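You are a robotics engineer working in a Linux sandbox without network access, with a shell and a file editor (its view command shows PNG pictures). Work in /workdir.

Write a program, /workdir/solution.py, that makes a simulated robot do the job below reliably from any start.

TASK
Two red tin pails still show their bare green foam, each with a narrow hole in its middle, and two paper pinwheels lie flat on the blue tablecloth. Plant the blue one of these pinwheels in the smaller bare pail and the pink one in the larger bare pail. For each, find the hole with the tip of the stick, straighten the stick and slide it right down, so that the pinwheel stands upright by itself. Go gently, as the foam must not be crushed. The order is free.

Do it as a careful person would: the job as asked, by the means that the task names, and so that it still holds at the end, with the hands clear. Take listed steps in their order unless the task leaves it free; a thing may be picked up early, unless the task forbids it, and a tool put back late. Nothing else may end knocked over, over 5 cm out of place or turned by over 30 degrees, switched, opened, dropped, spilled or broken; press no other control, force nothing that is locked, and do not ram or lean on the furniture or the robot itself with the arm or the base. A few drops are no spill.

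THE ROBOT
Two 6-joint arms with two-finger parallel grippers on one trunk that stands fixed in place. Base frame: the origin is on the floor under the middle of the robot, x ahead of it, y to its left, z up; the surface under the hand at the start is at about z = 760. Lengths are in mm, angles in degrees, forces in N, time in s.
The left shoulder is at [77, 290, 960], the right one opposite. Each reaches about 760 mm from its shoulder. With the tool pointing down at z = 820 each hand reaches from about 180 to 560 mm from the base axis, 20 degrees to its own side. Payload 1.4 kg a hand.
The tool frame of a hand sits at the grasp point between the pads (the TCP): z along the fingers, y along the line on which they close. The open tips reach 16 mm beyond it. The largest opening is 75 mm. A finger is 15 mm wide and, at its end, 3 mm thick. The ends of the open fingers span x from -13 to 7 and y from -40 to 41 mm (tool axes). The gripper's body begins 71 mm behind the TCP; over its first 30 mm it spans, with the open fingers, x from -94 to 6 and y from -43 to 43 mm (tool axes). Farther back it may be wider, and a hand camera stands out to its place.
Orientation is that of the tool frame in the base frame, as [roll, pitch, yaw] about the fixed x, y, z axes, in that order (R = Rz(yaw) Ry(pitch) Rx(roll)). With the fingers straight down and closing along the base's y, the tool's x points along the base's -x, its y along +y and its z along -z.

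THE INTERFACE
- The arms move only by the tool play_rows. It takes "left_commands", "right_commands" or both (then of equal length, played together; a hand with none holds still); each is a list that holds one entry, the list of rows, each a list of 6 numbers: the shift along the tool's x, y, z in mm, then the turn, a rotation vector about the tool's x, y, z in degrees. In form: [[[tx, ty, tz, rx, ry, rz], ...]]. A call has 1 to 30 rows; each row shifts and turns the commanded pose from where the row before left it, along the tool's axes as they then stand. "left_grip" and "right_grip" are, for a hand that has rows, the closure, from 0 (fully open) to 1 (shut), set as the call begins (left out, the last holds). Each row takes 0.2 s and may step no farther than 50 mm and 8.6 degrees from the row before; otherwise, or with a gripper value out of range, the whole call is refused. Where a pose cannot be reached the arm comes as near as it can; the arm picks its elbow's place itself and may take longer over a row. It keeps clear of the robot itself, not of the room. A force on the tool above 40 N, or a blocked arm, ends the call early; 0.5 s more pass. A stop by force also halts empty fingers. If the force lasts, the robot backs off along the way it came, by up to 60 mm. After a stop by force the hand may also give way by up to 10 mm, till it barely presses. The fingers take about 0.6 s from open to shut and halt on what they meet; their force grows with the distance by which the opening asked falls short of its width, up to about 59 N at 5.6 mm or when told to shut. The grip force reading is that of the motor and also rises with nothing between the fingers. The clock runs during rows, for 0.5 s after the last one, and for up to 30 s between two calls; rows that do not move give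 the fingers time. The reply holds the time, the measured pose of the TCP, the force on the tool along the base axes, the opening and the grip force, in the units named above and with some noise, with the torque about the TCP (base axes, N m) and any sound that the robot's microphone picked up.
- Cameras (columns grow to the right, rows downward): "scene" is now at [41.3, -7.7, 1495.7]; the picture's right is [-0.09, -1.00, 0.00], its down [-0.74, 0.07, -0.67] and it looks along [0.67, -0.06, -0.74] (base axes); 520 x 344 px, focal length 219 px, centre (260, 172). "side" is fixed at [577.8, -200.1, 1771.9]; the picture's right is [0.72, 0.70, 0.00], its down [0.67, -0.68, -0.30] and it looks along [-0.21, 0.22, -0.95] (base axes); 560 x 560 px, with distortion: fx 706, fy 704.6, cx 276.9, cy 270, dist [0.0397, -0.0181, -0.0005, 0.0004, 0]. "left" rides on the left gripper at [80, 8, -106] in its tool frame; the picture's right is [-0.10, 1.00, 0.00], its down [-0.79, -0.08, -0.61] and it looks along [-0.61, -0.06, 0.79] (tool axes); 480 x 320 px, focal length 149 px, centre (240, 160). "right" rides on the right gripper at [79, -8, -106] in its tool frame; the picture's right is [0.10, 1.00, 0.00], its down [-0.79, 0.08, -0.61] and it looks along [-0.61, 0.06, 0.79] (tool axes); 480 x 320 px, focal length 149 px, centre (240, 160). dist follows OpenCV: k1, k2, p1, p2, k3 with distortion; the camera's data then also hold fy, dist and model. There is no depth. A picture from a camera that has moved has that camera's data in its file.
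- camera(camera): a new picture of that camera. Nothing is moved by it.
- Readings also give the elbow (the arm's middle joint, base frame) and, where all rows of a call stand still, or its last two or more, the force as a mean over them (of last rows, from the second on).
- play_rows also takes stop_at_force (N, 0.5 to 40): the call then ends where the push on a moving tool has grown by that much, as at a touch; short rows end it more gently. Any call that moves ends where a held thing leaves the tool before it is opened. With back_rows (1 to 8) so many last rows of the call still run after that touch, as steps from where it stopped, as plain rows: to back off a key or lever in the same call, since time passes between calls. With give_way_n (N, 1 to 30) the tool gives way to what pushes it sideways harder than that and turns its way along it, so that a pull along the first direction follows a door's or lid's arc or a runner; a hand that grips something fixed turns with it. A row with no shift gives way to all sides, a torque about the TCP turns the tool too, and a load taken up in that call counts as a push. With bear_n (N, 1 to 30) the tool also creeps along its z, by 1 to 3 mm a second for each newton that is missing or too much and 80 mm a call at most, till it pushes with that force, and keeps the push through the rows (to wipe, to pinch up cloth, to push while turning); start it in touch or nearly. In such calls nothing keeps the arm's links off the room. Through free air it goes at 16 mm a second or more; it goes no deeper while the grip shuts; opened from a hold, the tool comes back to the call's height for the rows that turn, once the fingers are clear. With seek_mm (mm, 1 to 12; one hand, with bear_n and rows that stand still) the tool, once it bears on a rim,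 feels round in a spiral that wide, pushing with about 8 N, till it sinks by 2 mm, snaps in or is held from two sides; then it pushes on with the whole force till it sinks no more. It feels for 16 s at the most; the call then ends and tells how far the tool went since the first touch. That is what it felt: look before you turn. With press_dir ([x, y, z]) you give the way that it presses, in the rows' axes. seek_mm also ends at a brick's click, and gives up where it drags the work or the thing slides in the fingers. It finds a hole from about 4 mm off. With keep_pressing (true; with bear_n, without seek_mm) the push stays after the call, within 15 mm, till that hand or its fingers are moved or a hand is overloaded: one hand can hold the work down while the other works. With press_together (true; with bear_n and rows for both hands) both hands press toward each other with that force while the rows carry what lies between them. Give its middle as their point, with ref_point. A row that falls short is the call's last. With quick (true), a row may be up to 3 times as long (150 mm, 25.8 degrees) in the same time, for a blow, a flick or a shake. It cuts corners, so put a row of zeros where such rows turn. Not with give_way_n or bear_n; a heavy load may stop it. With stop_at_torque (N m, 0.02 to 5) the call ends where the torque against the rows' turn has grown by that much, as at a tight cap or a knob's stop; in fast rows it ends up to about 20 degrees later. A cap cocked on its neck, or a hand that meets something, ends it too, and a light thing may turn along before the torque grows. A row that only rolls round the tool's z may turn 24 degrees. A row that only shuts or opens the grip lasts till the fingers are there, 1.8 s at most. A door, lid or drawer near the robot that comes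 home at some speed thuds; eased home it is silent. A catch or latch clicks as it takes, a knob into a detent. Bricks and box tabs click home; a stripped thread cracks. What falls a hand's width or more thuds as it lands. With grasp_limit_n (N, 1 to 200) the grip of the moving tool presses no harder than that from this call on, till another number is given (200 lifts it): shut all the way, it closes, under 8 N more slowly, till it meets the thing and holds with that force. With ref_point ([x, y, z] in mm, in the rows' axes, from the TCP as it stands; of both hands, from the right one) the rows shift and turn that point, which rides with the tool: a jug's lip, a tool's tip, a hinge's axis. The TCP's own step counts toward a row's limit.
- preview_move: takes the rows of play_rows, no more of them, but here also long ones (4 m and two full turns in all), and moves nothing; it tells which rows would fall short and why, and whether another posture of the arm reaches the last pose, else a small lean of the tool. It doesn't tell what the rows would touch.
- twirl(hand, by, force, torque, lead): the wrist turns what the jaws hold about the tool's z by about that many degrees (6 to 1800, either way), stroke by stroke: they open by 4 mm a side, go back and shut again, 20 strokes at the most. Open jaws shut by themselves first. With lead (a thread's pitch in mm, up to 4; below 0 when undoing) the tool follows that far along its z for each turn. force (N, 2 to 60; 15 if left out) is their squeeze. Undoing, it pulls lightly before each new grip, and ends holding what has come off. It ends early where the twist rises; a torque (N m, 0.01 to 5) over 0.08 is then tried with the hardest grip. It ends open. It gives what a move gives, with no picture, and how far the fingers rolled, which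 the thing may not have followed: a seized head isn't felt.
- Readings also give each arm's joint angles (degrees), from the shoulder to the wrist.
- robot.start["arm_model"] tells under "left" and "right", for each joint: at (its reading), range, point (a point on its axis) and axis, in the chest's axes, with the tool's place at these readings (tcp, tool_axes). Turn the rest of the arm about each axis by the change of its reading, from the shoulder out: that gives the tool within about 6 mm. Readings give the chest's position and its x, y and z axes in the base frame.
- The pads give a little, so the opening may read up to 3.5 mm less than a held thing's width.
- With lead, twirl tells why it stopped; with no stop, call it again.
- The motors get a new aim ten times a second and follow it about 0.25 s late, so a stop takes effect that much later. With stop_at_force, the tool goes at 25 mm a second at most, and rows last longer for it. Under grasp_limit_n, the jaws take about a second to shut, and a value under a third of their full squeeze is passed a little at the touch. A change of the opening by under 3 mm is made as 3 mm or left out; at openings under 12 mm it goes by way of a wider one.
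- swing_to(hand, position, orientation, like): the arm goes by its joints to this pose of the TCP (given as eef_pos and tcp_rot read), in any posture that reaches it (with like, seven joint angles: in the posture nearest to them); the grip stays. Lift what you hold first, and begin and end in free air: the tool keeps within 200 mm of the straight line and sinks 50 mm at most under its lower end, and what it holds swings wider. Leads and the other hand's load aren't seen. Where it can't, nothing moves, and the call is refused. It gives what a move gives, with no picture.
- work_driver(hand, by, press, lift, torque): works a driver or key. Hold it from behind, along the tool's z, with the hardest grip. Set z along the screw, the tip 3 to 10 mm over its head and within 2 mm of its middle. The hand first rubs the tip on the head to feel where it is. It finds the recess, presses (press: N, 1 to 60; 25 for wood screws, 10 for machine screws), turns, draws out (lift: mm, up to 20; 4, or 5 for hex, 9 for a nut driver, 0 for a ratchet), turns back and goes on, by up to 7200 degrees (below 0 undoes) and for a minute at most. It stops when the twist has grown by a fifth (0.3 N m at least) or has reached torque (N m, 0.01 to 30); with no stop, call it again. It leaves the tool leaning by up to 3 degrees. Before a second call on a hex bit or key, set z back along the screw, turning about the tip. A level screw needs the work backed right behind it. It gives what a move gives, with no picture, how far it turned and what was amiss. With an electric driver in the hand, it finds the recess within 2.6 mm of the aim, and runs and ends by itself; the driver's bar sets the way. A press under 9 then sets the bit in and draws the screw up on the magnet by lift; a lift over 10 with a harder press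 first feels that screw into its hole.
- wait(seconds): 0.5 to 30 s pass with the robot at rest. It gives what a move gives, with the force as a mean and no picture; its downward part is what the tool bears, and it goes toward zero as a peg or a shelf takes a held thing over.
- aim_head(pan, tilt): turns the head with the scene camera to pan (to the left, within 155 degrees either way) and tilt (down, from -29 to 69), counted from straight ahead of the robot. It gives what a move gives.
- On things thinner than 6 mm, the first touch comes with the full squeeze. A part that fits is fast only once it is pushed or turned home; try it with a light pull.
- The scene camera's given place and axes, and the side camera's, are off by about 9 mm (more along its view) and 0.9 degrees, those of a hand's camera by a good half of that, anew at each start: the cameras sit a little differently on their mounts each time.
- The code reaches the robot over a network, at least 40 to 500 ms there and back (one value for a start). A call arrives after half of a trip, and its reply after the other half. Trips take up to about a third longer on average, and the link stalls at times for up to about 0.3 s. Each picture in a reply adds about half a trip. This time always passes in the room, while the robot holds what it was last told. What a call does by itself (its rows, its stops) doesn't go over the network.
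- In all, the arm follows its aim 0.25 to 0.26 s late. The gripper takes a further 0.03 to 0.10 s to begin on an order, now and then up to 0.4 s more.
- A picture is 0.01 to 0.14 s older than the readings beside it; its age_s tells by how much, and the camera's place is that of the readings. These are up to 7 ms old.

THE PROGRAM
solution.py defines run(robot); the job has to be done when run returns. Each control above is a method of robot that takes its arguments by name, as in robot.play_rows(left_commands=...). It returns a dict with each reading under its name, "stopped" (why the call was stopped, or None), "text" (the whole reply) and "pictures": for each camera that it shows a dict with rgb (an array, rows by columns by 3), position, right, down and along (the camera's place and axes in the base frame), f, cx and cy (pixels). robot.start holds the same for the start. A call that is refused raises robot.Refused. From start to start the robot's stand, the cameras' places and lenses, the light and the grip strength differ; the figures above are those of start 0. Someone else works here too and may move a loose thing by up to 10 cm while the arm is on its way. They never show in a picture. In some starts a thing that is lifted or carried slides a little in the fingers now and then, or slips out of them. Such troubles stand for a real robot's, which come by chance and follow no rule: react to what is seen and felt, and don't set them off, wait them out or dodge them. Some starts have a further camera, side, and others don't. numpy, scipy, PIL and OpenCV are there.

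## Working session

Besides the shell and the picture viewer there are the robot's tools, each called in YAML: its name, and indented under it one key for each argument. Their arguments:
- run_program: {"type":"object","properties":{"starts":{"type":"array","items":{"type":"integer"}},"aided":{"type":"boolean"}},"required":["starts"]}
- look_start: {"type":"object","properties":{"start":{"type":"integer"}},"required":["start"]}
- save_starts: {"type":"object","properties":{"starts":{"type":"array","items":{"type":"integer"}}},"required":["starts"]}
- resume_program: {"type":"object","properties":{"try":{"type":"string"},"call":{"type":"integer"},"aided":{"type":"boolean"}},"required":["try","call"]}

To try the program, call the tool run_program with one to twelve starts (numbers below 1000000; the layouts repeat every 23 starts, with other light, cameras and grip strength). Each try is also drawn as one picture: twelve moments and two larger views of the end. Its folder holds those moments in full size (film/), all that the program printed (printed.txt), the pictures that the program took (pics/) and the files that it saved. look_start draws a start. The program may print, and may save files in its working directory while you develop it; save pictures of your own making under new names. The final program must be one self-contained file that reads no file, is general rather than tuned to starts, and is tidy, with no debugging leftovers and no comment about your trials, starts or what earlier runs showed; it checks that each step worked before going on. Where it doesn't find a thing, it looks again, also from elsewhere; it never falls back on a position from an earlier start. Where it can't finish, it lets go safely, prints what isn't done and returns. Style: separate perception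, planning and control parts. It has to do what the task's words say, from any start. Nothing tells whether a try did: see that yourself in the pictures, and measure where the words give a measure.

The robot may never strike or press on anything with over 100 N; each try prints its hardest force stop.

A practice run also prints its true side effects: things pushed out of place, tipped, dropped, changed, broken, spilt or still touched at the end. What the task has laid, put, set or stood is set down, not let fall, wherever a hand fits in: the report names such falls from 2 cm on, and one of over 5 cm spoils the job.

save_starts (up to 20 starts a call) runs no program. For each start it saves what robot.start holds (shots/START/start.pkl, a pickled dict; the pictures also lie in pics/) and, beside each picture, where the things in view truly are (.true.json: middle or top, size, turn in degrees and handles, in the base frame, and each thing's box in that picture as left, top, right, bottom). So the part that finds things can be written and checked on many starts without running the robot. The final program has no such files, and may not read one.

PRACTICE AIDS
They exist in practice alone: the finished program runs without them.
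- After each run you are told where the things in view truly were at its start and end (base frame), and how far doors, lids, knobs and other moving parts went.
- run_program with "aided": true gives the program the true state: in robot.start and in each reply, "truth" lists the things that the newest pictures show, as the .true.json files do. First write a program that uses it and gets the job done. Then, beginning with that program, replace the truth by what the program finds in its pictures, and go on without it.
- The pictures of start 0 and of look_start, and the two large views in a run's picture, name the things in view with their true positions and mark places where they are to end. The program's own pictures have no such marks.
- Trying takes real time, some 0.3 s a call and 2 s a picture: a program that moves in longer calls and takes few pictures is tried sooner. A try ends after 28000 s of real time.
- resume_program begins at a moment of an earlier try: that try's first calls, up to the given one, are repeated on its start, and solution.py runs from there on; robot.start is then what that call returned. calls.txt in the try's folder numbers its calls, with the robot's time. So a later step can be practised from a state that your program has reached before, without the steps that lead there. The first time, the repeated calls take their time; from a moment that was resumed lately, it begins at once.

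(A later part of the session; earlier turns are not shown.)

```bash
cd /workdir && cat src/p3a_arm.py src/p3b_job.py
```

```text
# ======================================================================================
# Control
# ======================================================================================

LEAD_LIMIT = np.array([10, 10, 25, 3 * DEG, 3 * DEG, 3 * DEG])


class Trouble(Exception):
    """A step didn't work out."""


class Arm:
    """One arm: its readings, the pose it was last told, and moves that allow for its friction."""

    def __init__(self, robot, side):
        self.robot, self.side, self.chain = robot, side, Chain(robot.start, side)
        self.read(robot.start)
        self.told = self.pose
        self.load = None        # the held pinwheel, in the tool's axes
        self.lead = np.zeros(6)  # by how much the arm must be told to go beyond its aim

    def read(self, reply):
        turn = Rotation.from_euler("xyz", reply[f"{self.side}_tcp_rot"], degrees=True)
        self.pose = Pose(np.array(reply[f"{self.side}_eef_pos"], float), turn.as_matrix())
        self.q = self.joints(self.pose)
        self.gap = reply[f"{self.side}_opening"]
        self.force = np.array(reply[f"{self.side}_force"])  #DEV

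    def joints(self, pose):
        return self.chain.solve([pose])[0][0]

    def balls(self):
        return arm_balls(self.chain, self.q, self.gap, self.load)[0]

    def look(self):
        return View.of(self.robot.camera(camera=self.side)["pictures"][self.side])

    def look_in_hand(self):
        """A picture, placed in the tool's axes."""
        return self.look().placed(self.chain.lens, self.chain.lens_axes)

    def tool_of(self, view):
        """The tool's pose in the frame in which a view of its camera is placed."""
        R = view.R @ self.chain.lens_axes.T
        return Pose(view.p - R @ self.chain.lens, R)

    def play(self, poses, **options):
        """Pass through poses, one a row."""
        for first in range(0, len(poses), 30):
            rows, told = [], self.told
            for pose in poses[first:first + 30]:
                step = np.r_[(pose.p - told.p) @ told.R, rotvec_of(told.R.T @ pose.R) / DEG]
                rows.append(step.tolist())
                told = pose
            reply = self.robot.play_rows(**{f"{self.side}_commands": [rows]}, **options)
            self.read(reply)
            self.told = told
            if reply["stopped"]:
                self.told = self.pose
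                raise Trouble(f"the {self.side} arm was stopped: {reply['stopped']}")

    def grip(self, gap, **options):
        """Open or shut the fingers, and give them time."""
        self.play([self.told] * 5, **{f"{self.side}_grip": 1 - gap / 75.0}, **options)

    def along(self, path, speed):
        """Follow a finely drawn path at about so many mm a row, easing in and out."""
        steps = np.array([a.error_to(b) for a, b in zip(path, path[1:])])
        rows = np.r_[0, np.maximum(norm(steps[:, :3]), 250 * norm(steps[:, 3:])).cumsum()] / speed
        count = int(np.ceil(1.3 * rows[-1] + 1e-6))
        time = np.arange(1, count + 1) / count
        marks = np.interp(time - 0.11 * np.sin(2 * np.pi * time), rows / max(rows[-1], 1e-9),
                          np.arange(len(path)))
        index = np.minimum(marks.astype(int), len(steps) - 1)
        self.play([path[i].plus(steps[i] * (mark - i)) for i, mark in zip(index, marks)])

    def move(self, goal, speed=15.0):
        self.along([self.told, goal], speed)
        self.lead = self.error(self.told)

    def follow(self, route, speed=20.0):
        """Go by the joints through rows of joint angles."""
        knots = [self.joints(self.told), *route]
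        q = np.vstack([np.linspace(a, b, 20)[1:] for a, b in zip(knots, knots[1:])])
        self.along([self.told, *self.chain.poses(q)], speed)
        self.lead = self.error(self.told)

    def point(self, pose):
        """What is steered: the tip of the held stick, or else the grasp point."""
        return pose.carry(self.load).tip if self.load else pose.p

    def error(self, goal):
        return np.r_[self.point(goal) - self.point(self.pose), self.pose.error_to(goal)[3:]]

    def steer(self, goal, speed, gain):
        """Go toward a pose, and take a share of what is still missing into the lead."""
        told = goal.turned(self.lead[3:], self.point(goal)).shifted(self.lead[:3])
        self.along([self.told, told], speed)
        error = self.error(goal)
        self.lead = np.clip(self.lead + gain * error, -LEAD_LIMIT, LEAD_LIMIT)
        note('steer', self.side, self.point(self.pose), error[:3], error[3:] / DEG, self.lead[:3], self.force)  #DEV
        return error

    def settle(self, goal, within, speed=8.0):
        """Steer until the steered point is within some mm of its place."""
        for _ in range(8):
            if norm(self.steer(goal, speed, gain=0.7)[:3]) < within:
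                break

    def steps_to(self, goal, step):
        start, way = self.pose, self.error(goal)
        count = int(np.ceil(max(norm(way[:3]), 150 * norm(way[3:])) / step))
        return [start.turned(way[3:] * k / count, self.point(start)).shifted(way[:3] * k / count)
                for k in range(1, count + 1)]

    def glide(self, goal, within):
        """Creep to a pose, then hold on till the steered point is within some mm of it sideways."""
        gain = np.array([0.5, 0.5, 0.3, 0.2, 0.2, 0.2])
        for pose in self.steps_to(goal, 2.0):
            self.steer(pose, 2.0, gain)
        for _ in range(10):
            error = self.error(goal)
            if norm(error[:2]) < within and abs(error[2]) < 2:
                break
            self.steer(goal, 2.0, gain * [1.4, 1.4, abs(error[2]) > 1.5, 0, 0, 0])

    def feel(self, goal, step, give):
        """Go down to a pose in short steps; False if the hand is held up by more than give."""
        for pose in self.steps_to(goal, step):
            height = self.point(self.pose)[2]
            error = self.steer(pose, step / 1.5, np.array([0.4, 0.4, 0, 0.1, 0.1, 0.1]))
            if height - self.point(self.pose)[2] > 0.6 * step:
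                self.lead[2] += 0.25 * error[2]
            elif -error[2] > give:
                return False
        return True


class Job:
    def __init__(self, robot):
        self.robot = robot
        self.arms = {side: Arm(robot, side) for side in ("left", "right")}
        self.table = Table()

    def other(self, arm):
        return self.arms["left" if arm.side == "right" else "right"]

    # ------------------------------------------------------------------------ getting about

    def travel(self, arm, q):
        route = plan_route(arm.chain, self.table, arm.q, q, arm.gap, arm.load,
                           [self.other(arm).balls()])
        if route is None:
            raise Trouble(f"the {arm.side} arm has no clear way")
        arm.follow(route)

    def park(self, arm):
        pose = rest_pose(arm.chain)
        if norm(arm.told.p - pose.p) > 20:
            self.travel(arm, arm.joints(pose))

    def survey(self, kinds):
        """Find the pails and the loose pinwheels with the head."""
        for arm in self.arms.values():
            self.park(arm)
        mouths, lying = {}, {}
        for pan, tilt in ((0, 55), (20, 62), (-20, 62), (0, 42), (45, 55), (-45, 55)):
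            self.robot.aim_head(pan=pan, tilt=tilt)
            view = View.of(self.robot.camera(camera="scene")["pictures"]["scene"])
            mouths = {**survey_pails(view), **mouths}
            lying = {**survey_pinwheels(view), **lying}
            if all(kind in lying and kind.pail in mouths for kind in kinds):
                break
        self.table.mouths.update(mouths)
        self.table.lying = {kind: lying[kind] for kind in kinds if kind in lying}
        if mouths and np.isinf(self.table.display):
            self.table.display = max(mouth[0] for mouth in mouths.values()) + 120
        note('survey', {k.name: m for k, m in mouths.items()}, {k.name: (s.tip, s.axis) for k, s in lying.items()})  #DEV

    # ------------------------------------------------------------------------ picking up

    def find_stick(self, arm, expected, doubt):
        view = arm.look()
        trace = trace_stick(view, expected, 130, doubt)
        if trace is None or not trace.tip_seen or trace.cover < 0.4:
            raise Trouble(f"the {expected.kind.name} isn't where it was")
        seen = stick_at_rest(view, expected.kind, trace.ends)
        note('stick', seen.tip - expected.tip, trace.cover)  #DEV
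        if norm(seen.at(GRIP_AT) - expected.at(GRIP_AT)) > doubt:
            raise Trouble(f"the {expected.kind.name} has moved")
        return seen

    def pick(self, kind):
        lying = self.table.lying[kind]
        grasp = plan_grasp({side: arm.chain for side, arm in self.arms.items()}, self.table, lying)
        if grasp is None:
            raise Trouble(f"there is no room to take the {kind.name}")
        arm = self.arms[grasp.side]
        note('grasp', grasp)  #DEV
        arm.grip(APPROACH_GAP)
        self.travel(arm, arm.joints(grasp.pose(lying, 170).shifted(-35 * lying.axis)))
        stick = lying
        for back, doubt in ((75, 50), (35, 25), (16, 15)):
            stick = self.find_stick(arm, stick, doubt)
            arm.settle(grasp.pose(stick, back), within=2.5)
        if not arm.feel(grasp.pose(stick, -7), step=3.5, give=3):
            arm.settle(arm.pose.shifted(3.5 * UP), within=1.2, speed=3)
        stick = self.find_stick(arm, stick, 15)
        arm.grip(0)
        note('shut', arm.gap, arm.pose.inverse().carry(stick).at(GRIP_AT))  #DEV
        if not 3 < arm.gap < 10:
            raise Trouble(f"the fingers missed the {kind.name}")
        del self.table.lying[kind]
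        arm.load = grasp.pose(stick).inverse().carry(stick)
        self.check_load(arm)
        planned = grasp.pose(lying)
        for pose in plan_lift(arm.chain, self.table, planned, arm.load):
            arm.move(Pose(pose.p - planned.p + stick.at(GRIP_AT), arm.told.R), speed=8)
            self.check_load(arm)
        return arm

    def check_load(self, arm):
        load = stick_in_hand(arm.look_in_hand(), arm.load) if arm.gap > 3 else None
        if load is None:
            raise Trouble(f"the {arm.load.kind.name} has left the fingers")
        arm.load = load
        note('load', load.tip, load.axis, arm.gap)  #DEV

    # ------------------------------------------------------------------------ planting

    def find_foam(self, arm, pail):
        foam = locate_foam(arm.look(), pail, self.table.mouths[pail])
        if foam is None:
            raise Trouble(f"the {arm.side} hand doesn't see the {pail.name}")
        return foam

    def sight(self, holder, watched=True, tip_free=True):
        """The held stick relative to the mouth of its hole."""
        pail = holder.load.kind.pail
        foam = self.find_foam(holder, pail)
        own = foam.local_view()
        tool = holder.tool_of(own)
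        stick = tool.carry(holder.load)
        if watched:
            other = self.find_foam(self.other(holder), pail)
            views = [own, other.local_view()]
            shown = stick if tip_free else stick.moved(-stick.tip[2] * stick.axis)
            length = min(80, (tool.p - shown.tip) @ stick.axis - 15)
            traces = [trace_stick(view, shown, length, 20) for view in views]
            if None in traces:
                raise Trouble("the stick is out of sight")
            guess = stick  #DEV
            stick = crossing(views, traces, stick, tip_free)
            holder.load = tool.inverse().carry(stick)
            note('two', stick.tip - guess.tip, foam.hole_seen, other.hole_seen, [round(t.cover, 2) for t in traces], other.mouth, 'load', holder.load.tip, holder.load.axis, rotvec_of(tool.R @ holder.pose.R.T) / DEG)  #DEV
        note('sight', stick.tip, stick.axis[:2] / DEG, 'read', holder.pose.carry(holder.load).tip, truth(stick.kind))  #DEV
        return stick

    def aim(self, holder, stick, tip):
        """The pose that stands the stick upright with its tip at a place relative to the mouth."""
        pivot = holder.point(holder.pose)
        return holder.pose.turned(np.cross(stick.axis, UP), pivot).shifted(tip - stick.tip)

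    def bring(self, holder):
        kind, watcher, table = holder.load.kind, self.other(holder), self.table
        plan = plan_planting(holder.chain, watcher.chain, table, holder.load)
        self.travel(holder, holder.joints(stage_pose(holder.load, table.mouths[kind.pail], plan.yaw, STAGES[0])))
        self.check_load(holder)
        foam = self.find_foam(holder, kind.pail)
        note('foam', foam.mouth - table.mouths[kind.pail], plan.yaw / DEG, plan.watch / DEG, holder.q / DEG)  #DEV
        table.mouths[kind.pail][:2] = foam.mouth[:2]
        plan = plan_planting(holder.chain, watcher.chain, table, holder.load, [plan.yaw])
        watcher.grip(0)
        self.travel(watcher, plan.watch)
        for short, above in STAGES[1:]:
            stick = self.sight(holder, watched=False)
            holder.settle(self.aim(holder, stick, above * UP - short * heading(plan.yaw)), 4)

    def find_hole(self, holder):
        stick = self.sight(holder)
        for attempt in range(8):
            for above in (14, 7, 4, 4, 4)[min(attempt, 1):]:
                holder.glide(self.aim(holder, stick, above * UP), within=0.4 + 0.05 * above)
                stick = self.sight(holder)
                if above == 4 and norm(stick.tip[:2]) < 1.0 and stick.axis[2] > np.cos(1.5 * DEG):
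                    break
            mouth = self.aim(holder, stick, np.zeros(3))
            holder.feel(mouth.shifted(-9 * UP), step=1.5, give=5)
            note('ENTER', attempt, holder.error(mouth)[:3], truth(stick.kind))  #DEV
            if holder.error(mouth)[2] > 4:
                return
            holder.settle(mouth.shifted(12 * UP), within=3, speed=4)
            stick = self.sight(holder)
        raise Trouble("the tip doesn't find the hole")

    def slide_down(self, holder):
        pail = holder.load.kind.pail
        for depth in (30, 55, pail.hole_depth + 10):
            stick = self.sight(holder, tip_free=False)
            tool = Pose(holder.pose.p - holder.point(holder.pose) + stick.tip, holder.pose.R)
            drop = min(depth + stick.tip[2], room_below(holder.chain, tool, pail))
            mouth = holder.point(holder.pose) - stick.tip[2] * UP
            goal = holder.pose.turned(np.cross(stick.axis, UP), mouth).shifted(-drop * UP)
            free = holder.feel(goal, step=4, give=8)
            note('SLIDE', depth, drop, free, truth(stick.kind))  #DEV
        holder.grip(30)
        note('open', truth(stick.kind))  #DEV
        holder.load = None
        holder.move(holder.told.shifted(-110 * holder.told.R[:, 2]), speed=8)
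        self.table.planted[stick.kind] = Stick(stick.kind, self.table.mouths[pail] - pail.hole_depth * UP, UP, unit(across(stick.facing, UP)))
        holder.look()
        note('away', truth(stick.kind))  #DEV


def run(robot):
    job = Job(robot)
    for kinds in ([PINK, BLUE], [BLUE]):
        job.survey(kinds)
        holder = job.pick(kinds[0])
        job.bring(holder)
        job.find_hole(holder)
        job.slide_down(holder)
    job.survey([])
```

```bash
cd /workdir && cat src/p1_perception.py
```

```text
# ======================================================================================
# Perception
# ======================================================================================

class View:
    """One picture with its camera's place and axes (columns: right, down, along)."""

    def __init__(self, rgb, p, R, focal, centre):
        self.rgb, self.p, self.R, self.focal, self.centre = rgb, p, R, focal, centre
        self.size = np.array(rgb.shape[1::-1])

    @classmethod
    def of(cls, picture):
        return cls(np.asarray(picture["rgb"], np.float32), np.array(picture["position"], float),
                   frame(picture["along"], picture["right"]), float(picture["f"]),
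                   np.array([picture["cx"], picture["cy"]]) - 0.5)

    def placed(self, p, R):
        return View(self.rgb, p, R, self.focal, self.centre)

    def depth(self, points):
        return (points - self.p) @ self.R[:, 2]

    def project(self, points):
        local = (points - self.p) @ self.R
        return self.centre + self.focal * local[..., :2] / np.maximum(local[..., 2:], 1.0)

    def rays(self, pixels):
        flat = (np.asarray(pixels, float) - self.centre) / self.focal
        return np.concatenate([flat, np.ones_like(flat[..., :1])], axis=-1) @ self.R.T

    def on_level(self, pixels, height):
        rays = self.rays(pixels)
        return self.p + rays * (height - self.p[2]) / np.minimum(rays[..., 2:], -0.02)

    def shows(self, pixels, margin=0.0):
        return np.all((pixels >= margin) & (pixels <= self.size - 1 - margin), axis=-1)

    def beyond_circle(self, pixels, centre, radius):
        """By how many pixels each pixel lies outside the picture of a level circle."""
        steps = np.array([[0, 0], [0.1, 0], [0, 0.1]])[:, None]
        reach = norm(self.on_level(pixels + steps, centre[2]) - centre)
        return 0.1 * (reach[0] - radius) / (np.hypot(*(reach[1:] - reach[0])) + 1e-9)


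def blur(image, sigma):
    return cv2.GaussianBlur(image, (0, 0), sigma)


def sample(image, pixels, order=1):
    if image.ndim == 3:
        return np.stack([sample(image[..., c], pixels, order) for c in range(3)], axis=-1)
    return ndimage.map_coordinates(image, [pixels[..., 1], pixels[..., 0]], order=order,
                                   mode="nearest")


def peak(values, positions):
    """Where each row of values is greatest, to a fraction of the step between positions."""
    i = np.clip(values.argmax(axis=1), 1, values.shape[1] - 2)
    a, b, c = (values[np.arange(len(values)), i + k] for k in (-1, 0, 1))
    shift = np.clip(0.5 * (a - c) / np.minimum(a - 2 * b + c, -1e-9), -1, 1)
    return positions[i] + shift * (positions[1] - positions[0])


def is_red(rgb):
    return (rgb[..., 0] > 1.4 * rgb[..., 1] + 1) & (rgb[..., 0] > 1.4 * rgb[..., 2])


def is_cloth(rgb):
    return (rgb[..., 2] > 2.2 * rgb[..., 0]) & (rgb[..., 2] > 1.15 * rgb[..., 1])


# ---------------------------------------------------------------------------- pails

@dataclass
class Foam:
    """A foam's mouth as one view shows it; the view is turned so that the foam lies level."""
    view: View
    mouth: np.ndarray
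    hole_seen: bool
    misfit: float

    def local_view(self):
        """The view, placed relative to the mouth."""
        return self.view.placed(self.view.p - self.mouth, self.view.R)


def foam_outlines(view):
    """For each green patch, the points of its edge where it borders on the red of a pail."""
    smooth = blur(view.rgb, 1.0)
    red, green, blue = np.moveaxis(smooth, 2, 0)
    mask = green - np.maximum(red, blue) > 0.1 * green + 1.5
    labels, _ = ndimage.label(ndimage.binary_opening(mask, iterations=2))
    contrast = blur(view.rgb[..., 1] - 0.3 * view.rgb[..., 0], 0.6)
    steps = np.arange(-3, 3.6, 0.25)
    outlines = []
    for label in np.flatnonzero(np.bincount(labels.ravel()) > 120):
        if label == 0:
            continue
        patch = ndimage.binary_fill_holes(labels == label).astype(np.uint8)
        contours, _ = cv2.findContours(patch, cv2.RETR_EXTERNAL, cv2.CHAIN_APPROX_NONE)
        edge = max(contours, key=len)[:, 0].astype(float)
        soft = blur(patch.astype(np.float32), 2.5)
        out = -unit(np.stack([sample(slope, edge) for slope in np.gradient(soft)[::-1]], axis=1))
        keep = view.shows(edge, 3) & is_red(sample(smooth, edge + 3.5 * out))
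        if keep.sum() < 25:
            continue
        edge, out = edge[keep], out[keep]
        profile = sample(contrast, edge[:, None] + steps[:, None] * out[:, None], order=3)
        outlines.append(edge + peak(-np.gradient(profile, axis=1), steps)[:, None] * out)
    return outlines


def fit_foam(view, kind, outline, hole=None, lean_doubt=5 * DEG, height_doubt=20.0):
    """Fit the foam's round top, part hidden by the pail's rim, to its outline and its hole."""
    height = TABLE + kind.foam_height
    weight = np.sqrt(min(1.0, 40 / len(outline))) / 0.25

    def unpack(x):
        return view.placed(view.p, rotation([x[3], x[4], 0]) @ view.R), x[:3]

    def outline_misfit(x):
        level, mouth = unpack(x)
        rim = mouth + [x[5], x[6], kind.rim_height - kind.foam_height - 2]
        return np.maximum(level.beyond_circle(outline, mouth, kind.foam_radius),
                          level.beyond_circle(outline, rim, kind.rim_radius - 4))

    def misfit(x):
        level, mouth = unpack(x)
        edge = outline_misfit(x)
        parts = [weight * edge / (1 + (edge / 0.7) ** 2) ** 0.25,
                 [(x[2] - height) / height_doubt], x[3:5] / lean_doubt, x[5:] / 3]
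        if hole is not None:
            parts.append((level.project(mouth) - hole) / 0.1)
        return np.concatenate(parts)

    middle = view.on_level(outline.mean(axis=0), height)
    toward = unit(across(view.p - middle, UP))
    fits = [least_squares(misfit, np.r_[middle + shift * kind.foam_radius * toward, np.zeros(4)],
                          x_scale=[1, 1, 1, 0.01, 0.01, 1, 1], max_nfev=40) for shift in (0, 0.7)]
    best = min(fits, key=lambda fit: fit.cost).x
    return Foam(*unpack(best), hole is not None, np.percentile(np.abs(outline_misfit(best)), 75))


def find_hole(foam):
    """The middle of the dark spot in the foam, if enough of it is in sight."""
    view = foam.view
    expected = view.project(foam.mouth)
    scale = view.focal / view.depth(foam.mouth)
    reach = int(1.6 * HOLE_RADIUS * scale + 3)
    search = reach + int(8 * scale)
    grid = np.moveaxis(np.mgrid[-search:search + 1, -search:search + 1], 0, -1)[..., ::-1]
    pixels = grid + np.round(expected)
    inside = view.shows(pixels)
    if inside.mean() < 0.3:
        return None
    rgb = sample(view.rgb, pixels)
    soft = blur(rgb, 0.8)
    level = np.median(soft[inside], axis=0)
    pale = soft[..., 0] + soft[..., 2] > 1.35 * (level[0] + level[2]) + 6
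    valid = inside & ~ndimage.binary_dilation(pale, iterations=2)
    dark = np.where(valid, blur(rgb[..., 1], max(0.8, 1.5 * scale)), np.inf)
    darkest = pixels[np.unravel_index(dark.argmin(), dark.shape)]
    near = valid & (norm(pixels - darkest) <= reach)
    if near.sum() < 20:
        return None
    points, green = pixels[near], rgb[near][:, 1] / max(level[1], 1.0)

    def cover(x, where):
        centre = view.on_level(x[:2], foam.mouth[2])
        return 0.5 - 0.5 * np.tanh(view.beyond_circle(where, centre, HOLE_RADIUS) / x[2])

    def misfit(x):
        return (x[4] + (points - darkest) @ x[5:]) * (1 - x[3] * cover(x, points)) - green

    fit = least_squares(misfit, np.r_[darkest + 0.05, 1.2, 0.8, 1, 0, 0], max_nfev=30,
                        bounds=([-np.inf] * 2 + [0.5, 0] + [-np.inf] * 3,
                                [np.inf] * 2 + [2.5, 1.2] + [np.inf] * 3)).x
    whole = cover(fit, pixels.reshape(-1, 2)).sum()
    if fit[3] < 0.45 or cover(fit, points).sum() < 0.55 * whole:
        return None
    return fit[:2]


def survey_pails(view):
    """The mouth of each bare pail in a picture from afar."""
    found = {}
    for outline, kind in product(foam_outlines(view), (SMALL, LARGE)):
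        if view.rays(outline.mean(axis=0))[2] > -0.3:
            continue
        foam = fit_foam(view, kind, outline, lean_doubt=0.1 * DEG, height_doubt=1.0)
        off_level = abs(foam.mouth[2] - TABLE - kind.foam_height)
        if foam.misfit < 1.2 and off_level < 12 and len(outline) > 50:
            if kind not in found or foam.misfit < found[kind].misfit:
                found[kind] = foam
    return {kind: foam.mouth for kind, foam in found.items()}


def locate_foam(view, kind, expected, within=140.0):
    """The foam of the pail near an expected place, seen from close by."""
    def distance(outline):
        return angle_between(view.rays(outline.mean(axis=0)), expected - view.p)

    for outline in sorted(foam_outlines(view), key=distance)[:2]:
        if view.rays(outline.mean(axis=0))[2] > -0.1:
            continue
        foam = fit_foam(view, kind, outline)
        hole = find_hole(foam)
        if hole is not None:
            exact = fit_foam(view, kind, outline, hole)
            if exact.misfit < foam.misfit + 0.3:
                foam = exact
        if foam.misfit < 1.0 and norm(foam.mouth - expected) < within:
            return foam
    return None


# ---------------------------------------------------------------------------- sticks

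@dataclass
class Trace:
    """A stick in a picture: two pixels on its axis, the first at its visible lower end."""
    ends: np.ndarray
    tip_seen: bool
    cover: float        # share of the expected length that stands out clearly

    def plane(self, view):
        return unit(np.cross(*view.rays(self.ends)))


def plainness(rgb):
    """From 0 to 1, how well each pixel could be the white of a stick, lit or shaded."""
    rgb = blur(rgb, 0.4)
    low, high, mean = rgb.min(axis=2), rgb.max(axis=2) + 1, rgb.mean(axis=2)
    neutral = 2 - 12 * np.abs(rgb[..., 1] - mean) / (mean + 5)
    pale = (low / high - 0.25) / 0.15
    light = np.percentile(low, 90)
    lit = (low - 0.05 * light) / 8
    thin = 6 * cv2.morphologyEx(low, cv2.MORPH_TOPHAT, np.ones((5, 5))) / light - 0.5
    return np.clip(np.maximum(np.minimum(np.minimum(neutral, pale), lit), thin), 0, 1)


def telling(step, tint):
    """A step in colour with its change of brightness played down, as shade makes one too."""
    return 0.05 * step + 0.95 * across(step, tint)


class Strip:
    """The band of a picture in which a stick is expected, by rows along it and offsets across."""

    def __init__(self, view, pixels, depths):
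        self.view, self.origin, self.way = view, pixels[0], unit(pixels[-1] - pixels[0])
        self.side = np.array([-self.way[1], self.way[0]])
        self.marks = norm(pixels - self.origin)
        self.rows = np.arange(0, self.marks[-1])
        self.share = self.rows / self.rows[-1] - 0.5
        self.scale = np.interp(self.rows, self.marks, view.focal / depths)
        slant = (self.origin - view.centre) @ self.side / view.focal
        self.half = STICK_RADIUS * self.scale * np.hypot(1, slant)
        self.white = blur(view.rgb.min(axis=2), 0.5)
        self.plain = plainness(view.rgb)

    def pixels(self, rows, offsets):
        return self.origin + rows[..., None] * self.way + offsets[..., None] * self.side

    def read(self, image, offsets):
        return sample(image, self.pixels(self.rows, offsets))

    def votes(self, offsets):
        """How much, from 0 to 1, each row looks like a stick at these offsets."""
        votes = 0.0
        for sign in (-1, 1):
            inside, outside = (offsets + sign * np.maximum(self.half + k, 0) for k in (-1.5, 1.5))
            inner = self.read(self.view.rgb, inside)
            step = self.read(self.view.rgb, outside) - inner
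            contrast = np.sqrt(dot(telling(step, unit(inner)), step)) / (0.06 * norm(inner) + 12)
            votes = votes + np.minimum(contrast, 1) * self.read(self.plain, inside) / 2
        return votes * self.read(self.plain, offsets)

    def best_line(self, doubt):
        """Offsets of the straight line that gathers the most votes."""
        reach = doubt * self.scale.max() + 2
        offsets = np.arange(-reach, reach, 0.5)
        votes = self.votes(offsets[:, None] + 0 * self.rows) ** 2
        best, line = -1.0, None
        for slope in np.arange(-1, 1.001, 1 / len(self.rows)) * min(0.35 * self.rows[-1], 2 * reach):
            moved = np.arange(len(offsets))[:, None] + np.round(2 * slope * self.share).astype(int)
            score = np.take_along_axis(votes, np.clip(moved, 0, len(offsets) - 1), 0).sum(axis=1)
            if score.max() > best:
                best, line = score.max(), offsets[score.argmax()] + slope * self.share
        return line

    def centred(self, line, used):
        """Move a line till both edges of the stick are equally far from it."""
        def colour(offsets):
            return sum(self.read(self.view.rgb, offsets + k) for k in (-0.5, 0.5))[..., used, :] / 2

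        signs = np.array([[-1.0], [1.0]])
        terms = np.stack(np.broadcast_arrays(1.0, self.share[used], signs), axis=-1).reshape(-1, 3)
        tint, widen = unit(colour(line) + 1e-3), 0.0
        for _ in range(10):
            edge = line + signs * (self.half + widen)
            inner = colour(edge - signs * np.minimum(self.half, 2.2))
            step = ndimage.uniform_filter1d(colour(edge + 2.7 * signs) - inner, 3, axis=1)
            contrast = dot(telling(step, tint), step) + 1
            outside = np.clip(dot(telling(step, tint), colour(edge) - inner) / contrast, -0.2, 1.2)
            shift = (2.4 * signs * (0.5 - outside)).ravel()
            weight = np.minimum(contrast.ravel(), 600) / 600 / (1 + (shift / 0.6) ** 2)
            fit = np.linalg.solve(terms.T * weight @ terms + np.diag([0.1, 0.02, 2.0]),
                                  terms.T * weight @ shift - [0, 0, 2.0 * widen])
            line, widen = line + fit[0] + fit[1] * self.share, widen + fit[2]
        return line

    def end_near(self, line, row):
        """The row, to a fraction, at which the pale line begins."""
        rows = row + np.arange(-4, 3.1, 0.25)
        offsets = np.polyval(np.polyfit(self.rows, line, 1), rows)[:, None]
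        pixels = self.pixels(rows[:, None], offsets + np.array([-0.3, 0, 0.3]) * self.half[row])
        return peak(np.gradient(sample(self.white, pixels, 3).mean(axis=1))[None], rows)[0]


def trace_stick(view, stick, length, doubt):
    """Find the lowest part of a stick within some mm of where it is expected."""
    stations = np.arange(-doubt - 12, length, 1.0)
    points = stick.at(stations)
    pixels, depths = view.project(points), view.depth(points)
    keep = (depths > 30) & view.shows(pixels, 0.5)
    if keep.sum() < 25 or norm(pixels[keep][-1] - pixels[keep][0]) < 15:
        return None
    strip = Strip(view, pixels[keep], depths[keep])
    line = strip.best_line(doubt)
    votes = strip.votes(line)
    first = int(np.cumsum((votes - 0.3)[::-1])[::-1].argmax())
    good = (votes > 0.4) & (strip.rows > first + strip.half)
    if good.sum() < 10:
        return None
    line = strip.centred(line, good)
    rows = np.array([strip.end_near(line, first), strip.rows[good][-1]])
    ends = strip.pixels(rows, np.polyval(np.polyfit(strip.rows, line, 1), rows))
    expected = np.sum(np.interp(strip.rows, strip.marks, stations[keep]) > 0)
    return Trace(ends, bool(first >= 2 and view.shows(ends[0], 2.5)), good.sum() / max(expected, 1))


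def stick_at_rest(view, kind, ends, slope=LYING_SLOPE):
    """The stick with its tip on the cloth and a given slope that a line in a picture shows."""
    tip = view.on_level(ends[0], TABLE + STICK_RADIUS)
    far = view.on_level(ends[1], tip[2])
    for _ in range(6):
        far = view.on_level(ends[1], tip[2] + np.tan(slope) * norm((far - tip)[:2]))
    axis = unit(far - tip)
    return Stick(kind, tip, axis, unit(across(-UP, axis)))


def likeness(view, smooth, stick, white):
    """How well a picture bears out a pinwheel: paper of its colour round the hub, cloth beyond."""
    sideways = np.cross(stick.axis, stick.facing)
    angles = np.r_[-140:141:20] * DEG
    ring = np.outer(np.cos(angles), stick.axis) + np.outer(np.sin(angles), sideways)
    hub = stick.at(stick.kind.length - HUB_INSET) + 0.6 * VANE_OFFSET * stick.facing
    pixels = view.project(hub + np.concatenate([24 * ring, 42 * ring]))
    red, green, blue = (sample(smooth, pixels) / white).T
    if stick.kind is PINK:
        paper = (red > 1.1 * green) & (red > 1.05 * blue) & (red < 2.4 * green)
    else:
        paper = (blue > 1.03 * red) & (blue < 2.4 * red) & (green > red)
    paper = np.mean(paper & (green > 0.15) & view.shows(pixels))
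    beyond = sample(smooth, view.project(hub + 1.15 * stick.kind.vane_radius * ring))
    return paper + 0.4 * np.mean(is_cloth(beyond) | is_red(beyond))


def survey_pinwheels(view):
    """Each loose pinwheel in a picture from afar: a thin white line on the cloth, with vanes."""
    white = view.rgb.min(axis=2)
    width = 2 * int(10 * view.focal / (view.p[2] - TABLE)) + 1
    ground = cv2.morphologyEx(white, cv2.MORPH_OPEN, np.ones((max(width, 5),) * 2))
    thin = (white - ground > 0.5 * white) & (white - ground > 0.25 * np.percentile(white, 90))
    smooth = blur(view.rgb, 0.8)
    lines = cv2.HoughLinesP(thin.astype(np.uint8), 1, DEG, 12, minLineLength=14, maxLineGap=2)
    found = {}
    for line in [] if lines is None else lines.reshape(-1, 2, 2).astype(float):
        way = unit(line[1] - line[0])
        on_line = line[0] + np.outer(np.linspace(0, 1, 12), line[1] - line[0])
        beside = sample(smooth, on_line + np.outer([-width, width], [-way[1], way[0]])[:, None])
        too_far = norm(view.on_level(line, TABLE)[:, :2]).max() > WORK_RADIUS
        if too_far or np.mean(is_cloth(beside) | is_red(beside)) < 0.5:
            continue
        tint = unit(np.median(sample(view.rgb, on_line), axis=0)) * 400
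        for ends in (line, line[::-1]):
            trace = Trace(ends, False, 0.0)
            for _ in range(2):
                if trace:
                    rough = stick_at_rest(view, PINK, trace.ends)
                    trace = trace_stick(view, rough.moved(-60 * rough.axis), length=220, doubt=10)
            for kind in (PINK, BLUE) if trace else ():
                stick = stick_at_rest(view, kind, trace.ends)
                score = 0.3 * trace.cover + max(
                    likeness(view, smooth, stick.moved(-hidden * stick.axis), tint) - 0.003 * hidden
                    for hidden in (0, 20, 40))
                if score > max(0.9, found.get(kind, (0,))[0]):
                    found[kind] = (score, stick)
    return {kind: stick for kind, (_, stick) in found.items()}


def stick_in_hand(view, expected):
    """The held stick, in the tool's axes, from a view placed in those; None if it isn't there."""
    trace = trace_stick(view, expected, norm(expected.tip) - 25, doubt=20)
    if trace is None or trace.cover < 0.2:
        return None
    if not trace.tip_seen:
        return expected
    ray = unit(view.rays(trace.ends[0]))
    grip = expected.at(-expected.tip @ expected.axis)
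    reach = norm(expected.tip - grip) + STICK_RADIUS * 0.6
    nearest = (grip - view.p) @ ray
    miss = norm(view.p + nearest * ray - grip)
    tip = view.p + ray * (nearest + np.sqrt(max(reach ** 2 - miss ** 2, 0.0)))
    axis = unit(grip - tip)
    return Stick(expected.kind, tip + STICK_RADIUS * 0.6 * axis, axis,
                 unit(across(expected.facing, axis)))


def crossing(views, traces, expected, tip_free):
    """The stick in which the planes seen by two views cross, with its tip if that is free."""
    normals = [trace.plane(view) for view, trace in zip(views, traces)]
    axis = unit(np.cross(*normals))
    axis *= np.sign(axis @ expected.axis)
    point = np.linalg.solve(np.array(normals + [axis]),
                            [normals[0] @ views[0].p, normals[1] @ views[1].p, 0.0])
    tip = point + axis * ((expected.tip - point) @ axis)
    for view, trace in zip(views, traces):
        if tip_free and trace.tip_seen:
            ray = unit(view.rays(trace.ends[0]))
            level = across(ray, axis)
            end = view.p + ray * ((point - view.p) @ level) / (level @ level)
            tip = point + axis * ((end - point) @ axis + STICK_RADIUS * abs(ray @ axis) / norm(level))
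            break
    return Stick(expected.kind, tip, axis, unit(across(expected.facing, axis)))
```

```bash
cd /workdir && cat src/p2a_chain.py src/p2b_planning.py dev/foot.py
```

```text
# ======================================================================================
# Planning
# ======================================================================================

class Chain:
    """Kinematics of one arm: a yaw joint, three pitch joints and two crossing wrist joints."""

    def __init__(self, start, side):
        model = start["arm_model"][side]
        chest, origin = np.array(start["chest axes"]), np.array(start["chest position"])
        self.moving = [i for i, (low, high) in enumerate(model["range"]) if high > low]
        self.home = np.array(model["at"])[self.moving] * DEG
        self.limits = np.array(model["range"])[self.moving] * DEG
        self.points = origin + np.array(model["point"])[self.moving] @ chest
        self.axes = unit(np.array(model["axis"])[self.moving] @ chest)
        tool = np.array(model["tool_axes"]) @ chest
        self.tool = Pose(origin + np.array(model["tcp"]) @ chest, frame(tool[2], tool[0]))
        camera = start["pictures"][side]
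        self.lens = (np.array(camera["position"]) - self.tool.p) @ self.tool.R
        self.lens_axes = self.tool.R.T @ frame(camera["along"], camera["right"])

    def forward(self, q):
        """Tool position and axes, and the joints' points and axes, for rows of joint angles."""
        q = np.atleast_2d(q)
        R, t = np.tile(np.eye(3), (len(q), 1, 1)), np.zeros((len(q), 3))
        points, axes = [], []
        for point, axis, angle in zip(self.points, self.axes, (q - self.home).T):
            points.append(t + R @ point)
            axes.append(R @ axis)
            R = R @ rotation(np.outer(angle, axis))
            t = points[-1] - R @ point
        return t + R @ self.tool.p, R @ self.tool.R, np.stack(points, 1), np.stack(axes, 1)

    def jacobian(self, q):
        p, _, points, axes = (v[0] for v in self.forward(q))
        return np.vstack([np.cross(axes, p - points).T, axes.T])

    def inverse(self, p, R):
        """Joint angles for rows of tool poses, and their least room to a joint's limit."""
        p, R = np.reshape(p, (-1, 3)), np.reshape(R, (-1, 3, 3))
        base, shoulder, elbow, wrist, p5, p6 = self.points
        yaw, pitch, _, _, a5, a6 = self.axes
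        cross = p6 + a6 * dot(p5 - p6, a6)
        turn = R @ self.tool.R.T
        aim = p + turn @ (cross - self.tool.p)
        t1 = angle_about(yaw, cross - base, aim - base)
        back = rotation(np.outer(-t1, yaw))
        aim, turn = base + apply(back, aim - base), back @ turn
        bend = angle_about(a5, pitch, a6)
        t5 = np.sign(bend) * angle_between(pitch, turn @ a6) - bend
        e5 = rotation(np.outer(t5, a5))
        t234 = angle_about(pitch, e5 @ a6, turn @ a6)
        e234 = rotation(np.outer(t234, pitch))
        t6 = angle_about(a6, a5, apply((e234 @ e5).transpose(0, 2, 1), turn @ a5))
        upper, fore = elbow - shoulder, wrist - elbow
        span = aim - e234 @ (cross - wrist) - shoulder
        cosine = (dot(span, span) - upper @ upper - fore @ fore) / (2 * norm(upper) * norm(fore))
        bend = angle_about(pitch, upper, fore)
        t3 = np.sign(bend) * np.arccos(np.clip(cosine, -1, 1)) - bend
        t2 = angle_about(pitch, upper + rotation(np.outer(t3, pitch)) @ fore, span)
        q = self.home + np.stack([t1, t2, t3, t234 - t2 - t3, t5, t6], axis=1)
        q = (q + np.pi) % (2 * np.pi) - np.pi
        room = np.minimum(q - self.limits[:, 0], self.limits[:, 1] - q).min(axis=1)
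        straight = np.arccos(np.clip(cosine, -1, 1)) - 15 * DEG
        return q, np.minimum(room, straight)

    def solve(self, poses):
        return self.inverse([pose.p for pose in poses], [pose.R for pose in poses])

    def poses(self, q):
        return [Pose(p, R) for p, R in zip(*self.forward(q)[:2])]



# ---------------------------------------------------------------------------- room to move

def hand_balls(chain, gap):
    """Balls (x, y, z, radius) that cover a hand, in its tool's axes; the finger ends come first."""
    y = gap / 2
    halves = np.array([[-3, y + 3, 6, 8], [-8, y + 6, -12, 13], [-20, y + 8, -34, 20],
                       [-35, y + 8, -58, 26], [-72, 22, -88, 24], [-18, 22, -88, 24]])
    lens = chain.lens
    middle = [[-44, 0, -125, 38], [-44, 0, -165, 40], [15, lens[1], -115, 13],
              [45, lens[1], -115, 12], [lens[0] + 4, lens[1], lens[2] - 6, 18]]
    return np.vstack([np.stack([halves, halves * [1, -1, 1, 1]], axis=1).reshape(-1, 4), middle])


def pinwheel_balls(stick, start=0.0):
    """Balls that cover the stick from some way above its tip, and all that the vanes sweep."""
    kind = stick.kind
    shaft = stick.at(np.arange(start + STICK_RADIUS, kind.length, 20.0))
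    hub = stick.at(kind.length - HUB_INSET) + VANE_OFFSET * stick.facing
    angles = np.r_[0:360:20] * DEG
    ring = np.outer(np.cos(angles), stick.axis) + np.outer(
        np.sin(angles), np.cross(stick.axis, stick.facing))
    paper = hub + np.vstack([(kind.vane_radius - 14) * ring, 0.55 * kind.vane_radius * ring[::2]])
    return np.vstack([np.c_[shaft, np.full(len(shaft), STICK_RADIUS)],
                      np.c_[paper, np.full(len(paper), 16.0)]])


def placed_balls(p, R, balls):
    """Balls given in the tool's axes, for rows of tool poses."""
    centres = p[:, None] + balls[:, :3] @ R.transpose(0, 2, 1)
    return np.concatenate([centres, np.broadcast_to(balls[:, 3:], centres[..., :1].shape)], axis=-1)


def arm_balls(chain, q, gap, load=None):
    """Balls that cover an arm, and a pinwheel in its hand, for rows of joint angles."""
    p, R, points, _ = chain.forward(q)
    local = hand_balls(chain, gap)
    if load is not None:
        local = np.vstack([local, pinwheel_balls(load)])
    share = np.linspace(0, 1, 6)[:, None]
    links = np.concatenate([points[:, 2:3] * (1 - share) + points[:, 3:4] * share,
                            points[:, 4:5]], axis=1)
    links = np.concatenate([links, np.full(links.shape[:2] + (1,), 45.0)], axis=-1)
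    return np.concatenate([placed_balls(p, R, local), links], axis=1)


def gap_between(balls, others):
    """For rows of balls, the least distance to a set of other balls."""
    centres = balls[..., :3].reshape(-1, 3)
    distance = cdist(centres, others[:, :3]) - others[:, 3]
    return (distance.min(axis=1).reshape(balls.shape[:-1]) - balls[..., 3]).min(axis=-1)


def gap_to_pail(balls, kind, mouth):
    """For rows of balls, the least distance to a pail's wall and its foam."""
    r, z = norm(balls[..., :2] - mouth[:2]), balls[..., 2] - mouth[2] + kind.foam_height
    wall = np.array([kind.rim_radius - kind.foot_radius, kind.rim_height])
    spot = np.stack([r - kind.foot_radius, z], axis=-1)
    to_wall = norm(spot - np.clip(spot @ wall / (wall @ wall), 0, 1)[..., None] * wall)
    inside = spot[..., 0] * wall[1] < z * wall[0]
    to_foam = np.where(inside, z - kind.foam_height, np.inf)
    return (np.minimum(to_wall, to_foam) - balls[..., 3]).min(axis=-1)


class Table:
    """What is known of the things on the table."""

    def __init__(self):
        self.mouths = {}        # of each pail
        self.lying = {}         # pinwheels on the cloth
        self.planted = {}       # pinwheels in their pails
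        self.display = np.inf   # the x at which the baskets and crates behind the pails begin

    def clearance(self, balls, but=(), others=()):
        """For rows of balls, the least distance to all things but some, and to other balls."""
        x, z, radius = balls[..., 0], balls[..., 2], balls[..., 3]
        behind = np.minimum(np.maximum(self.display - x, z - TABLE - 100), self.display + 130 - x)
        gaps = [(behind - radius).min(axis=-1)]
        if "cloth" not in but:
            gaps.append((z - TABLE - radius).min(axis=-1))
        gaps += [gap_to_pail(balls, kind, mouth) for kind, mouth in self.mouths.items()
                 if kind not in but]
        things = [pinwheel_balls(stick) for stick in [*self.lying.values(), *self.planted.values()]
                  if stick.kind not in but]
        gaps += [gap_between(balls, thing) for thing in [*things, *others]]
        return np.min(gaps, axis=0)


def rest_pose(chain):
    """Hand down, to its own side and out of the head's view of the table."""
    side = np.sign(chain.points[0][1])
    return Pose(np.array([250.0, 430.0 * side, TABLE + 250]), frame(-UP, [-1.0, 0.0, 0.0]))


def plan_route(chain, table, start, goal, gap, load, others):
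    """Joint angles to pass through that keep clear of things, or None."""
    share = np.linspace(0, 1, 13)[:, None]

    def shortfall(vias):
        first = start + (vias[:, None] - start) * share
        q = np.concatenate([first, vias[:, None] + (goal - vias[:, None]) * share[1:]], axis=1)
        balls = arm_balls(chain, q.reshape(-1, 6), gap, load)
        clear = table.clearance(balls, others=others).reshape(len(vias), -1)
        tool = balls[:, 0, :3].reshape(len(vias), -1, 3)
        travel = norm(np.diff(tool, axis=1, prepend=tool[:, :1])).cumsum(axis=1)
        wanted = np.minimum(clear[:, :1] + 0.15 * travel, clear[:, -1:] + 0.15 * (
            travel[:, -1:] - travel))
        return (np.minimum(wanted - 3, 45) - clear).max(axis=1), travel[:, -1]

    middle = (start + goal) / 2
    if shortfall(middle[None])[0][0] <= 0:
        return [goal]
    random = np.random.default_rng(0)
    for spread in (10, 20, 35):
        vias = start + (goal - start) * random.uniform(0, 1, (150, 1))
        vias += random.normal(size=vias.shape) * spread * DEG
        vias = np.clip(vias, chain.limits[:, 0] + 8 * DEG, chain.limits[:, 1] - 8 * DEG)
        short, length = shortfall(vias)
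        cost = np.where(short <= 0, length + 150 * norm(vias - middle), np.inf)
        if np.isfinite(cost.min()):
            return [vias[cost.argmin()], goal]
    return None


# ---------------------------------------------------------------------------- picking up

GRIP_AT = 102.0         # from the tip
GRIP_SLANT = 28 * DEG   # of the fingers toward the tip, so that the hand's camera sees the tip
APPROACH_GAP = 36.0     # between the fingers as they come down


@dataclass
class Grasp:
    side: str
    roll: float         # about the stick
    cost: float = 0.0

    def pose(self, stick, back=0.0):
        """The tool's pose on the stick, or some way back along the fingers."""
        onto = rotation(self.roll * stick.axis) @ stick.facing
        z = onto * np.cos(GRIP_SLANT) - stick.axis * np.sin(GRIP_SLANT)
        return Pose(stick.at(GRIP_AT) - back * z, frame(z, -stick.axis))


def plan_grasp(chains, table, stick):
    """The hand, and its roll about the stick, with the most room to take a lying pinwheel."""
    best = None
    for side, roll in product(chains, np.r_[-30:31:3] * DEG):
        grasp, chain = Grasp(side, roll), chains[side]
        q, room = chain.solve([grasp.pose(stick, back) for back in (0, 40, 80, 120, 160)])
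        clear = table.clearance(arm_balls(chain, q, APPROACH_GAP), but=("cloth", stick.kind)).min()
        reach = norm((table.mouths[stick.kind.pail] - chain.points[0])[:2])
        grasp.cost = (abs(roll) / DEG + 2 * max(0, 25 - clear) + 2 * max(0, 12 - room.min() / DEG)
                      + 0.2 * reach)
        if room.min() > 2 * DEG and clear > 2 and (best is None or grasp.cost < best.cost):
            best = grasp
    return best


def plan_lift(chain, table, pose, load):
    """Two poses that take a pinwheel off the cloth and out from under the pails' flare."""
    best = (np.inf, None)
    for azimuth, length in product(np.r_[0:360:20] * DEG, (0, 25, 50, 75)):
        away = length * heading(azimuth)
        way = [pose.shifted(0.6 * away + 30 * UP), pose.shifted(away + 160 * UP)]
        steps = [pose.shifted((way[0].p - pose.p) * share) for share in (0.5, 1)]
        steps += [way[0].shifted((way[1].p - way[0].p) * share) for share in (0.25, 0.5, 0.75, 1)]
        q, room = chain.solve(steps)
        clear = table.clearance(arm_balls(chain, q, 8, load), but=("cloth",))
        cost = 0.1 * length + np.maximum(0, 25 - clear).sum() + max(0, 8 - room.min() / DEG)
        if room.min() > 0 and cost < best[0]:
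            best = (cost, way)
    return best[1]


# ---------------------------------------------------------------------------- planting

STAGES = ((150.0, 85.0), (55.0, 52.0), (8.0, 26.0))    # tip short of the mouth, and above it


def upright_pose(load, tip, yaw):
    """The tool's pose that holds a stick upright on a point, the fingers pointing along yaw."""
    R = frame(UP, heading(yaw)) @ frame(load.axis, np.array([0.0, 0.0, 1.0])).T
    return Pose(tip - R @ load.tip, R)


def stage_pose(load, mouth, yaw, stage):
    short, above = stage
    return upright_pose(load, mouth - short * heading(yaw) + above * UP, yaw)


def watch_poses(chain, mouth):
    """Tool poses within reach whose camera has a mouth in the clear part of its picture."""
    azimuth, elevation, distance, right, down, roll = (v.ravel() for v in np.meshgrid(
        np.r_[90:271:10] * DEG, np.r_[32, 40, 48] * DEG, [175.0, 200.0, 230.0, 265.0],
        [-0.8, -0.4, 0.0, 0.4, 0.8], [-0.7, -0.45], np.r_[0:360:20] * DEG))
    sight = -heading(azimuth) * np.cos(elevation)[:, None] - np.outer(np.sin(elevation), UP)
    ray = unit(np.stack([right, down, np.ones_like(down)], axis=1))
    outer = frame(sight, apply(rotation(sight * roll[:, None]), across(UP, sight)))
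    lens_axes = outer @ frame(ray, np.array([0.0, 1.0, 0.0])).transpose(0, 2, 1)
    R = lens_axes @ chain.lens_axes.T
    p = mouth - sight * distance[:, None] - R @ chain.lens
    q, room = chain.inverse(p, R)
    top = ray * distance[:, None] + 70 * lens_axes[:, 2]
    top = top[:, :2] / top[:, 2:]
    in_sight = (np.abs(top) < [1.4, 0.95]).all(axis=1) & (top[:, 1] < 0.9 * np.abs(top[:, 0]) - 0.1)
    cost = 0.12 * distance + 25 * (1 + lens_axes[:, 2, 2]) + np.maximum(0, 15 - room / DEG)
    keep = (room > 7 * DEG) & in_sight
    return q[keep], azimuth[keep], cost[keep]


@dataclass
class Planting:
    yaw: float              # of the holding hand's fingers
    watch: np.ndarray       # joint angles of the watching arm
    cost: float


def plan_planting(holder, watcher, table, load, yaws=np.r_[-80:81:10] * DEG):
    """How one hand holds the pinwheel over its pail, and from where the other one watches."""
    kind = load.kind
    mouth = table.mouths[kind.pail]
    watch, azimuth, watch_cost = watch_poses(watcher, mouth)
    watch_balls = arm_balls(watcher, watch, 0)
    watch_clear = table.clearance(watch_balls)
    best = None
    for yaw in yaws:
        heights = [*STAGES, (0.0, 5.0), (0.0, -kind.pail.hole_depth)]
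        poses = [stage_pose(load, mouth, yaw, stage) for stage in heights]
        q, room = holder.solve(poses + [poses[-1].shifted(-110 * poses[-1].R[:, 2])])
        balls = arm_balls(holder, q[:-1], 8, load)
        clear = table.clearance(balls, but=(kind.pail, "cloth")).min()
        if room.min() < 5 * DEG or clear < 0:
            continue
        cost = 0.5 * max(0, 60 - clear) + max(0, 20 - room.min() / DEG) + 0.05 * abs(yaw) / DEG
        cost += 0.3 * max(0, abs(q[-2, 4] / DEG - 90) - 35)
        standing = pinwheel_balls(poses[-1].carry(load))[None]
        for pail, other in table.mouths.items():
            if pail is not kind.pail and not table.planted:
                nearest = (norm(standing[..., :2] - other[:2]) - standing[..., 3]).min()
                cost += 0.15 * max(0, 200 - nearest)
        apart = np.abs(np.sin(azimuth - yaw))
        hopeful = np.flatnonzero((apart > 0.7) & (watch_clear > 30))
        if not len(hopeful):
            continue
        clear = np.minimum(gap_between(watch_balls[hopeful], balls.reshape(-1, 4)),
                           watch_clear[hopeful])
        total = cost + watch_cost[hopeful] + 50 * (1 - apart[hopeful]) + np.maximum(0, 55 - clear)
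        total[clear < 30] = np.inf
        if total.min() < (best.cost if best else np.inf):
            best = Planting(yaw, watch[hopeful[total.argmin()]], total.min())
    return best


def room_below(chain, tool, pail):
    """How far a hand, placed relative to a mouth, can go down before it nears rim or foam."""
    drops = np.arange(0.0, 160.0)
    balls = placed_balls(tool.p - np.outer(drops, UP), np.tile(tool.R, (len(drops), 1, 1)),
                         hand_balls(chain, 2 * STICK_RADIUS))
    return drops[np.argmax(gap_to_pail(balls, pail, np.zeros(3)) < 3)]




import pickle, traceback
np.set_printoptions(precision=2, suppress=True, linewidth=250)
KNOWN, LOG, LINES, CLOCK = {}, [], [], [0, 0]
NAMES = {PINK: ('medium pink pinwheel', 'left medium pinwheel vanes', 'floral foam block big'), BLUE: ('small blue pinwheel', 'right small pinwheel vanes', 'floral foam block small')}
def note(*a):
    import re
    t = ' '.join(f'{x:.2f}' if isinstance(x, float) else str(x) for x in a)
    LINES.append(f'{CLOCK[0]:3d} ' + re.sub(r'\s+', ' ', t.replace('array', '').replace('np.float64', '')))
def truth(kind):
    try:
        n, v, f = NAMES[kind]; c = np.array(KNOWN[n]['centre']); ax = np.array(KNOWN[v]['axis']); u = unit(np.array(KNOWN[v]['pivot']) - 11 * ax - c); u = unit(across(u, unit(ax)))
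        m = np.r_[KNOWN[f]['centre'][:2], KNOWN[f]['foot_top_z'][1]]
        return f"T {(c - u * kind.length / 2 - m).round(1)} {(u[:2] / DEG).round(1)} m{m} {KNOWN[f]['tilt']}"
    except KeyError:
        return ''
class Hook(BaseException): pass
JOBS = []
_init = Job.__init__
def _keep(self, robot): JOBS.append(self); _init(self, robot)
Job.__init__ = _keep
class Recorder:
    def __init__(s, robot):
        s.robot, s.start, s.Refused, s.old = robot, robot.start, robot.Refused, []
        if 'REPLAY' in globals():
            s.old = pickle.load(open(f'/workdir/runs/{REPLAY[0]}/log.pkl', 'rb'))[:REPLAY[1] + 1]
            s.start = s.old.pop(0)[2]
        s.armed = 'experiment' in globals()
        s.take('start', {}, s.start)
    def take(s, name, kw, r):
        for t in r.get('truth', []):
            n = t['name']
            if n == 'floral foam block': n += ' big' if t['size'][0] > 150 else ' small'
            KNOWN[n] = t
        LOG.append((name, kw, r, {k: KNOWN[k] for k in sum(NAMES.values(), ()) if k in KNOWN}))
        if r.get('stopped') or 'short' in r.get('text', '') or 'sound' in r.get('text', ''): note('TEXT', [l for l in r['text'].split('\n') if not l.startswith(('left_', 'right_', 'chest', 'head'))][:6])
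    def __getattr__(s, name):
        def call(**kw):
            if s.old:
                old = s.old.pop(0); assert old[0] == name, (old[0], name); r = old[2]
                if not s.old: LINES.clear()
            elif s.armed:
                s.armed = False; raise Hook()
            else: r = getattr(s.robot, name)(**kw)
            CLOCK[0] += 1; s.take(name, kw, r); return r
        return call
main = run
def run(robot):
    try:
        try: main(Recorder(robot))
        except Hook: experiment(JOBS[-1])
    except Exception:
        note('CRASH', traceback.format_exc()[-700:])
    finally:
        pickle.dump(LOG, open('log.pkl', 'wb')); open('notes.txt', 'w').write('\n'.join(LINES) + '\n')
        print('\n'.join(l[:200] for l in LINES if any(w in l for w in ('CRASH', 'TROUBLE', 'DONE')))[-600:])
```

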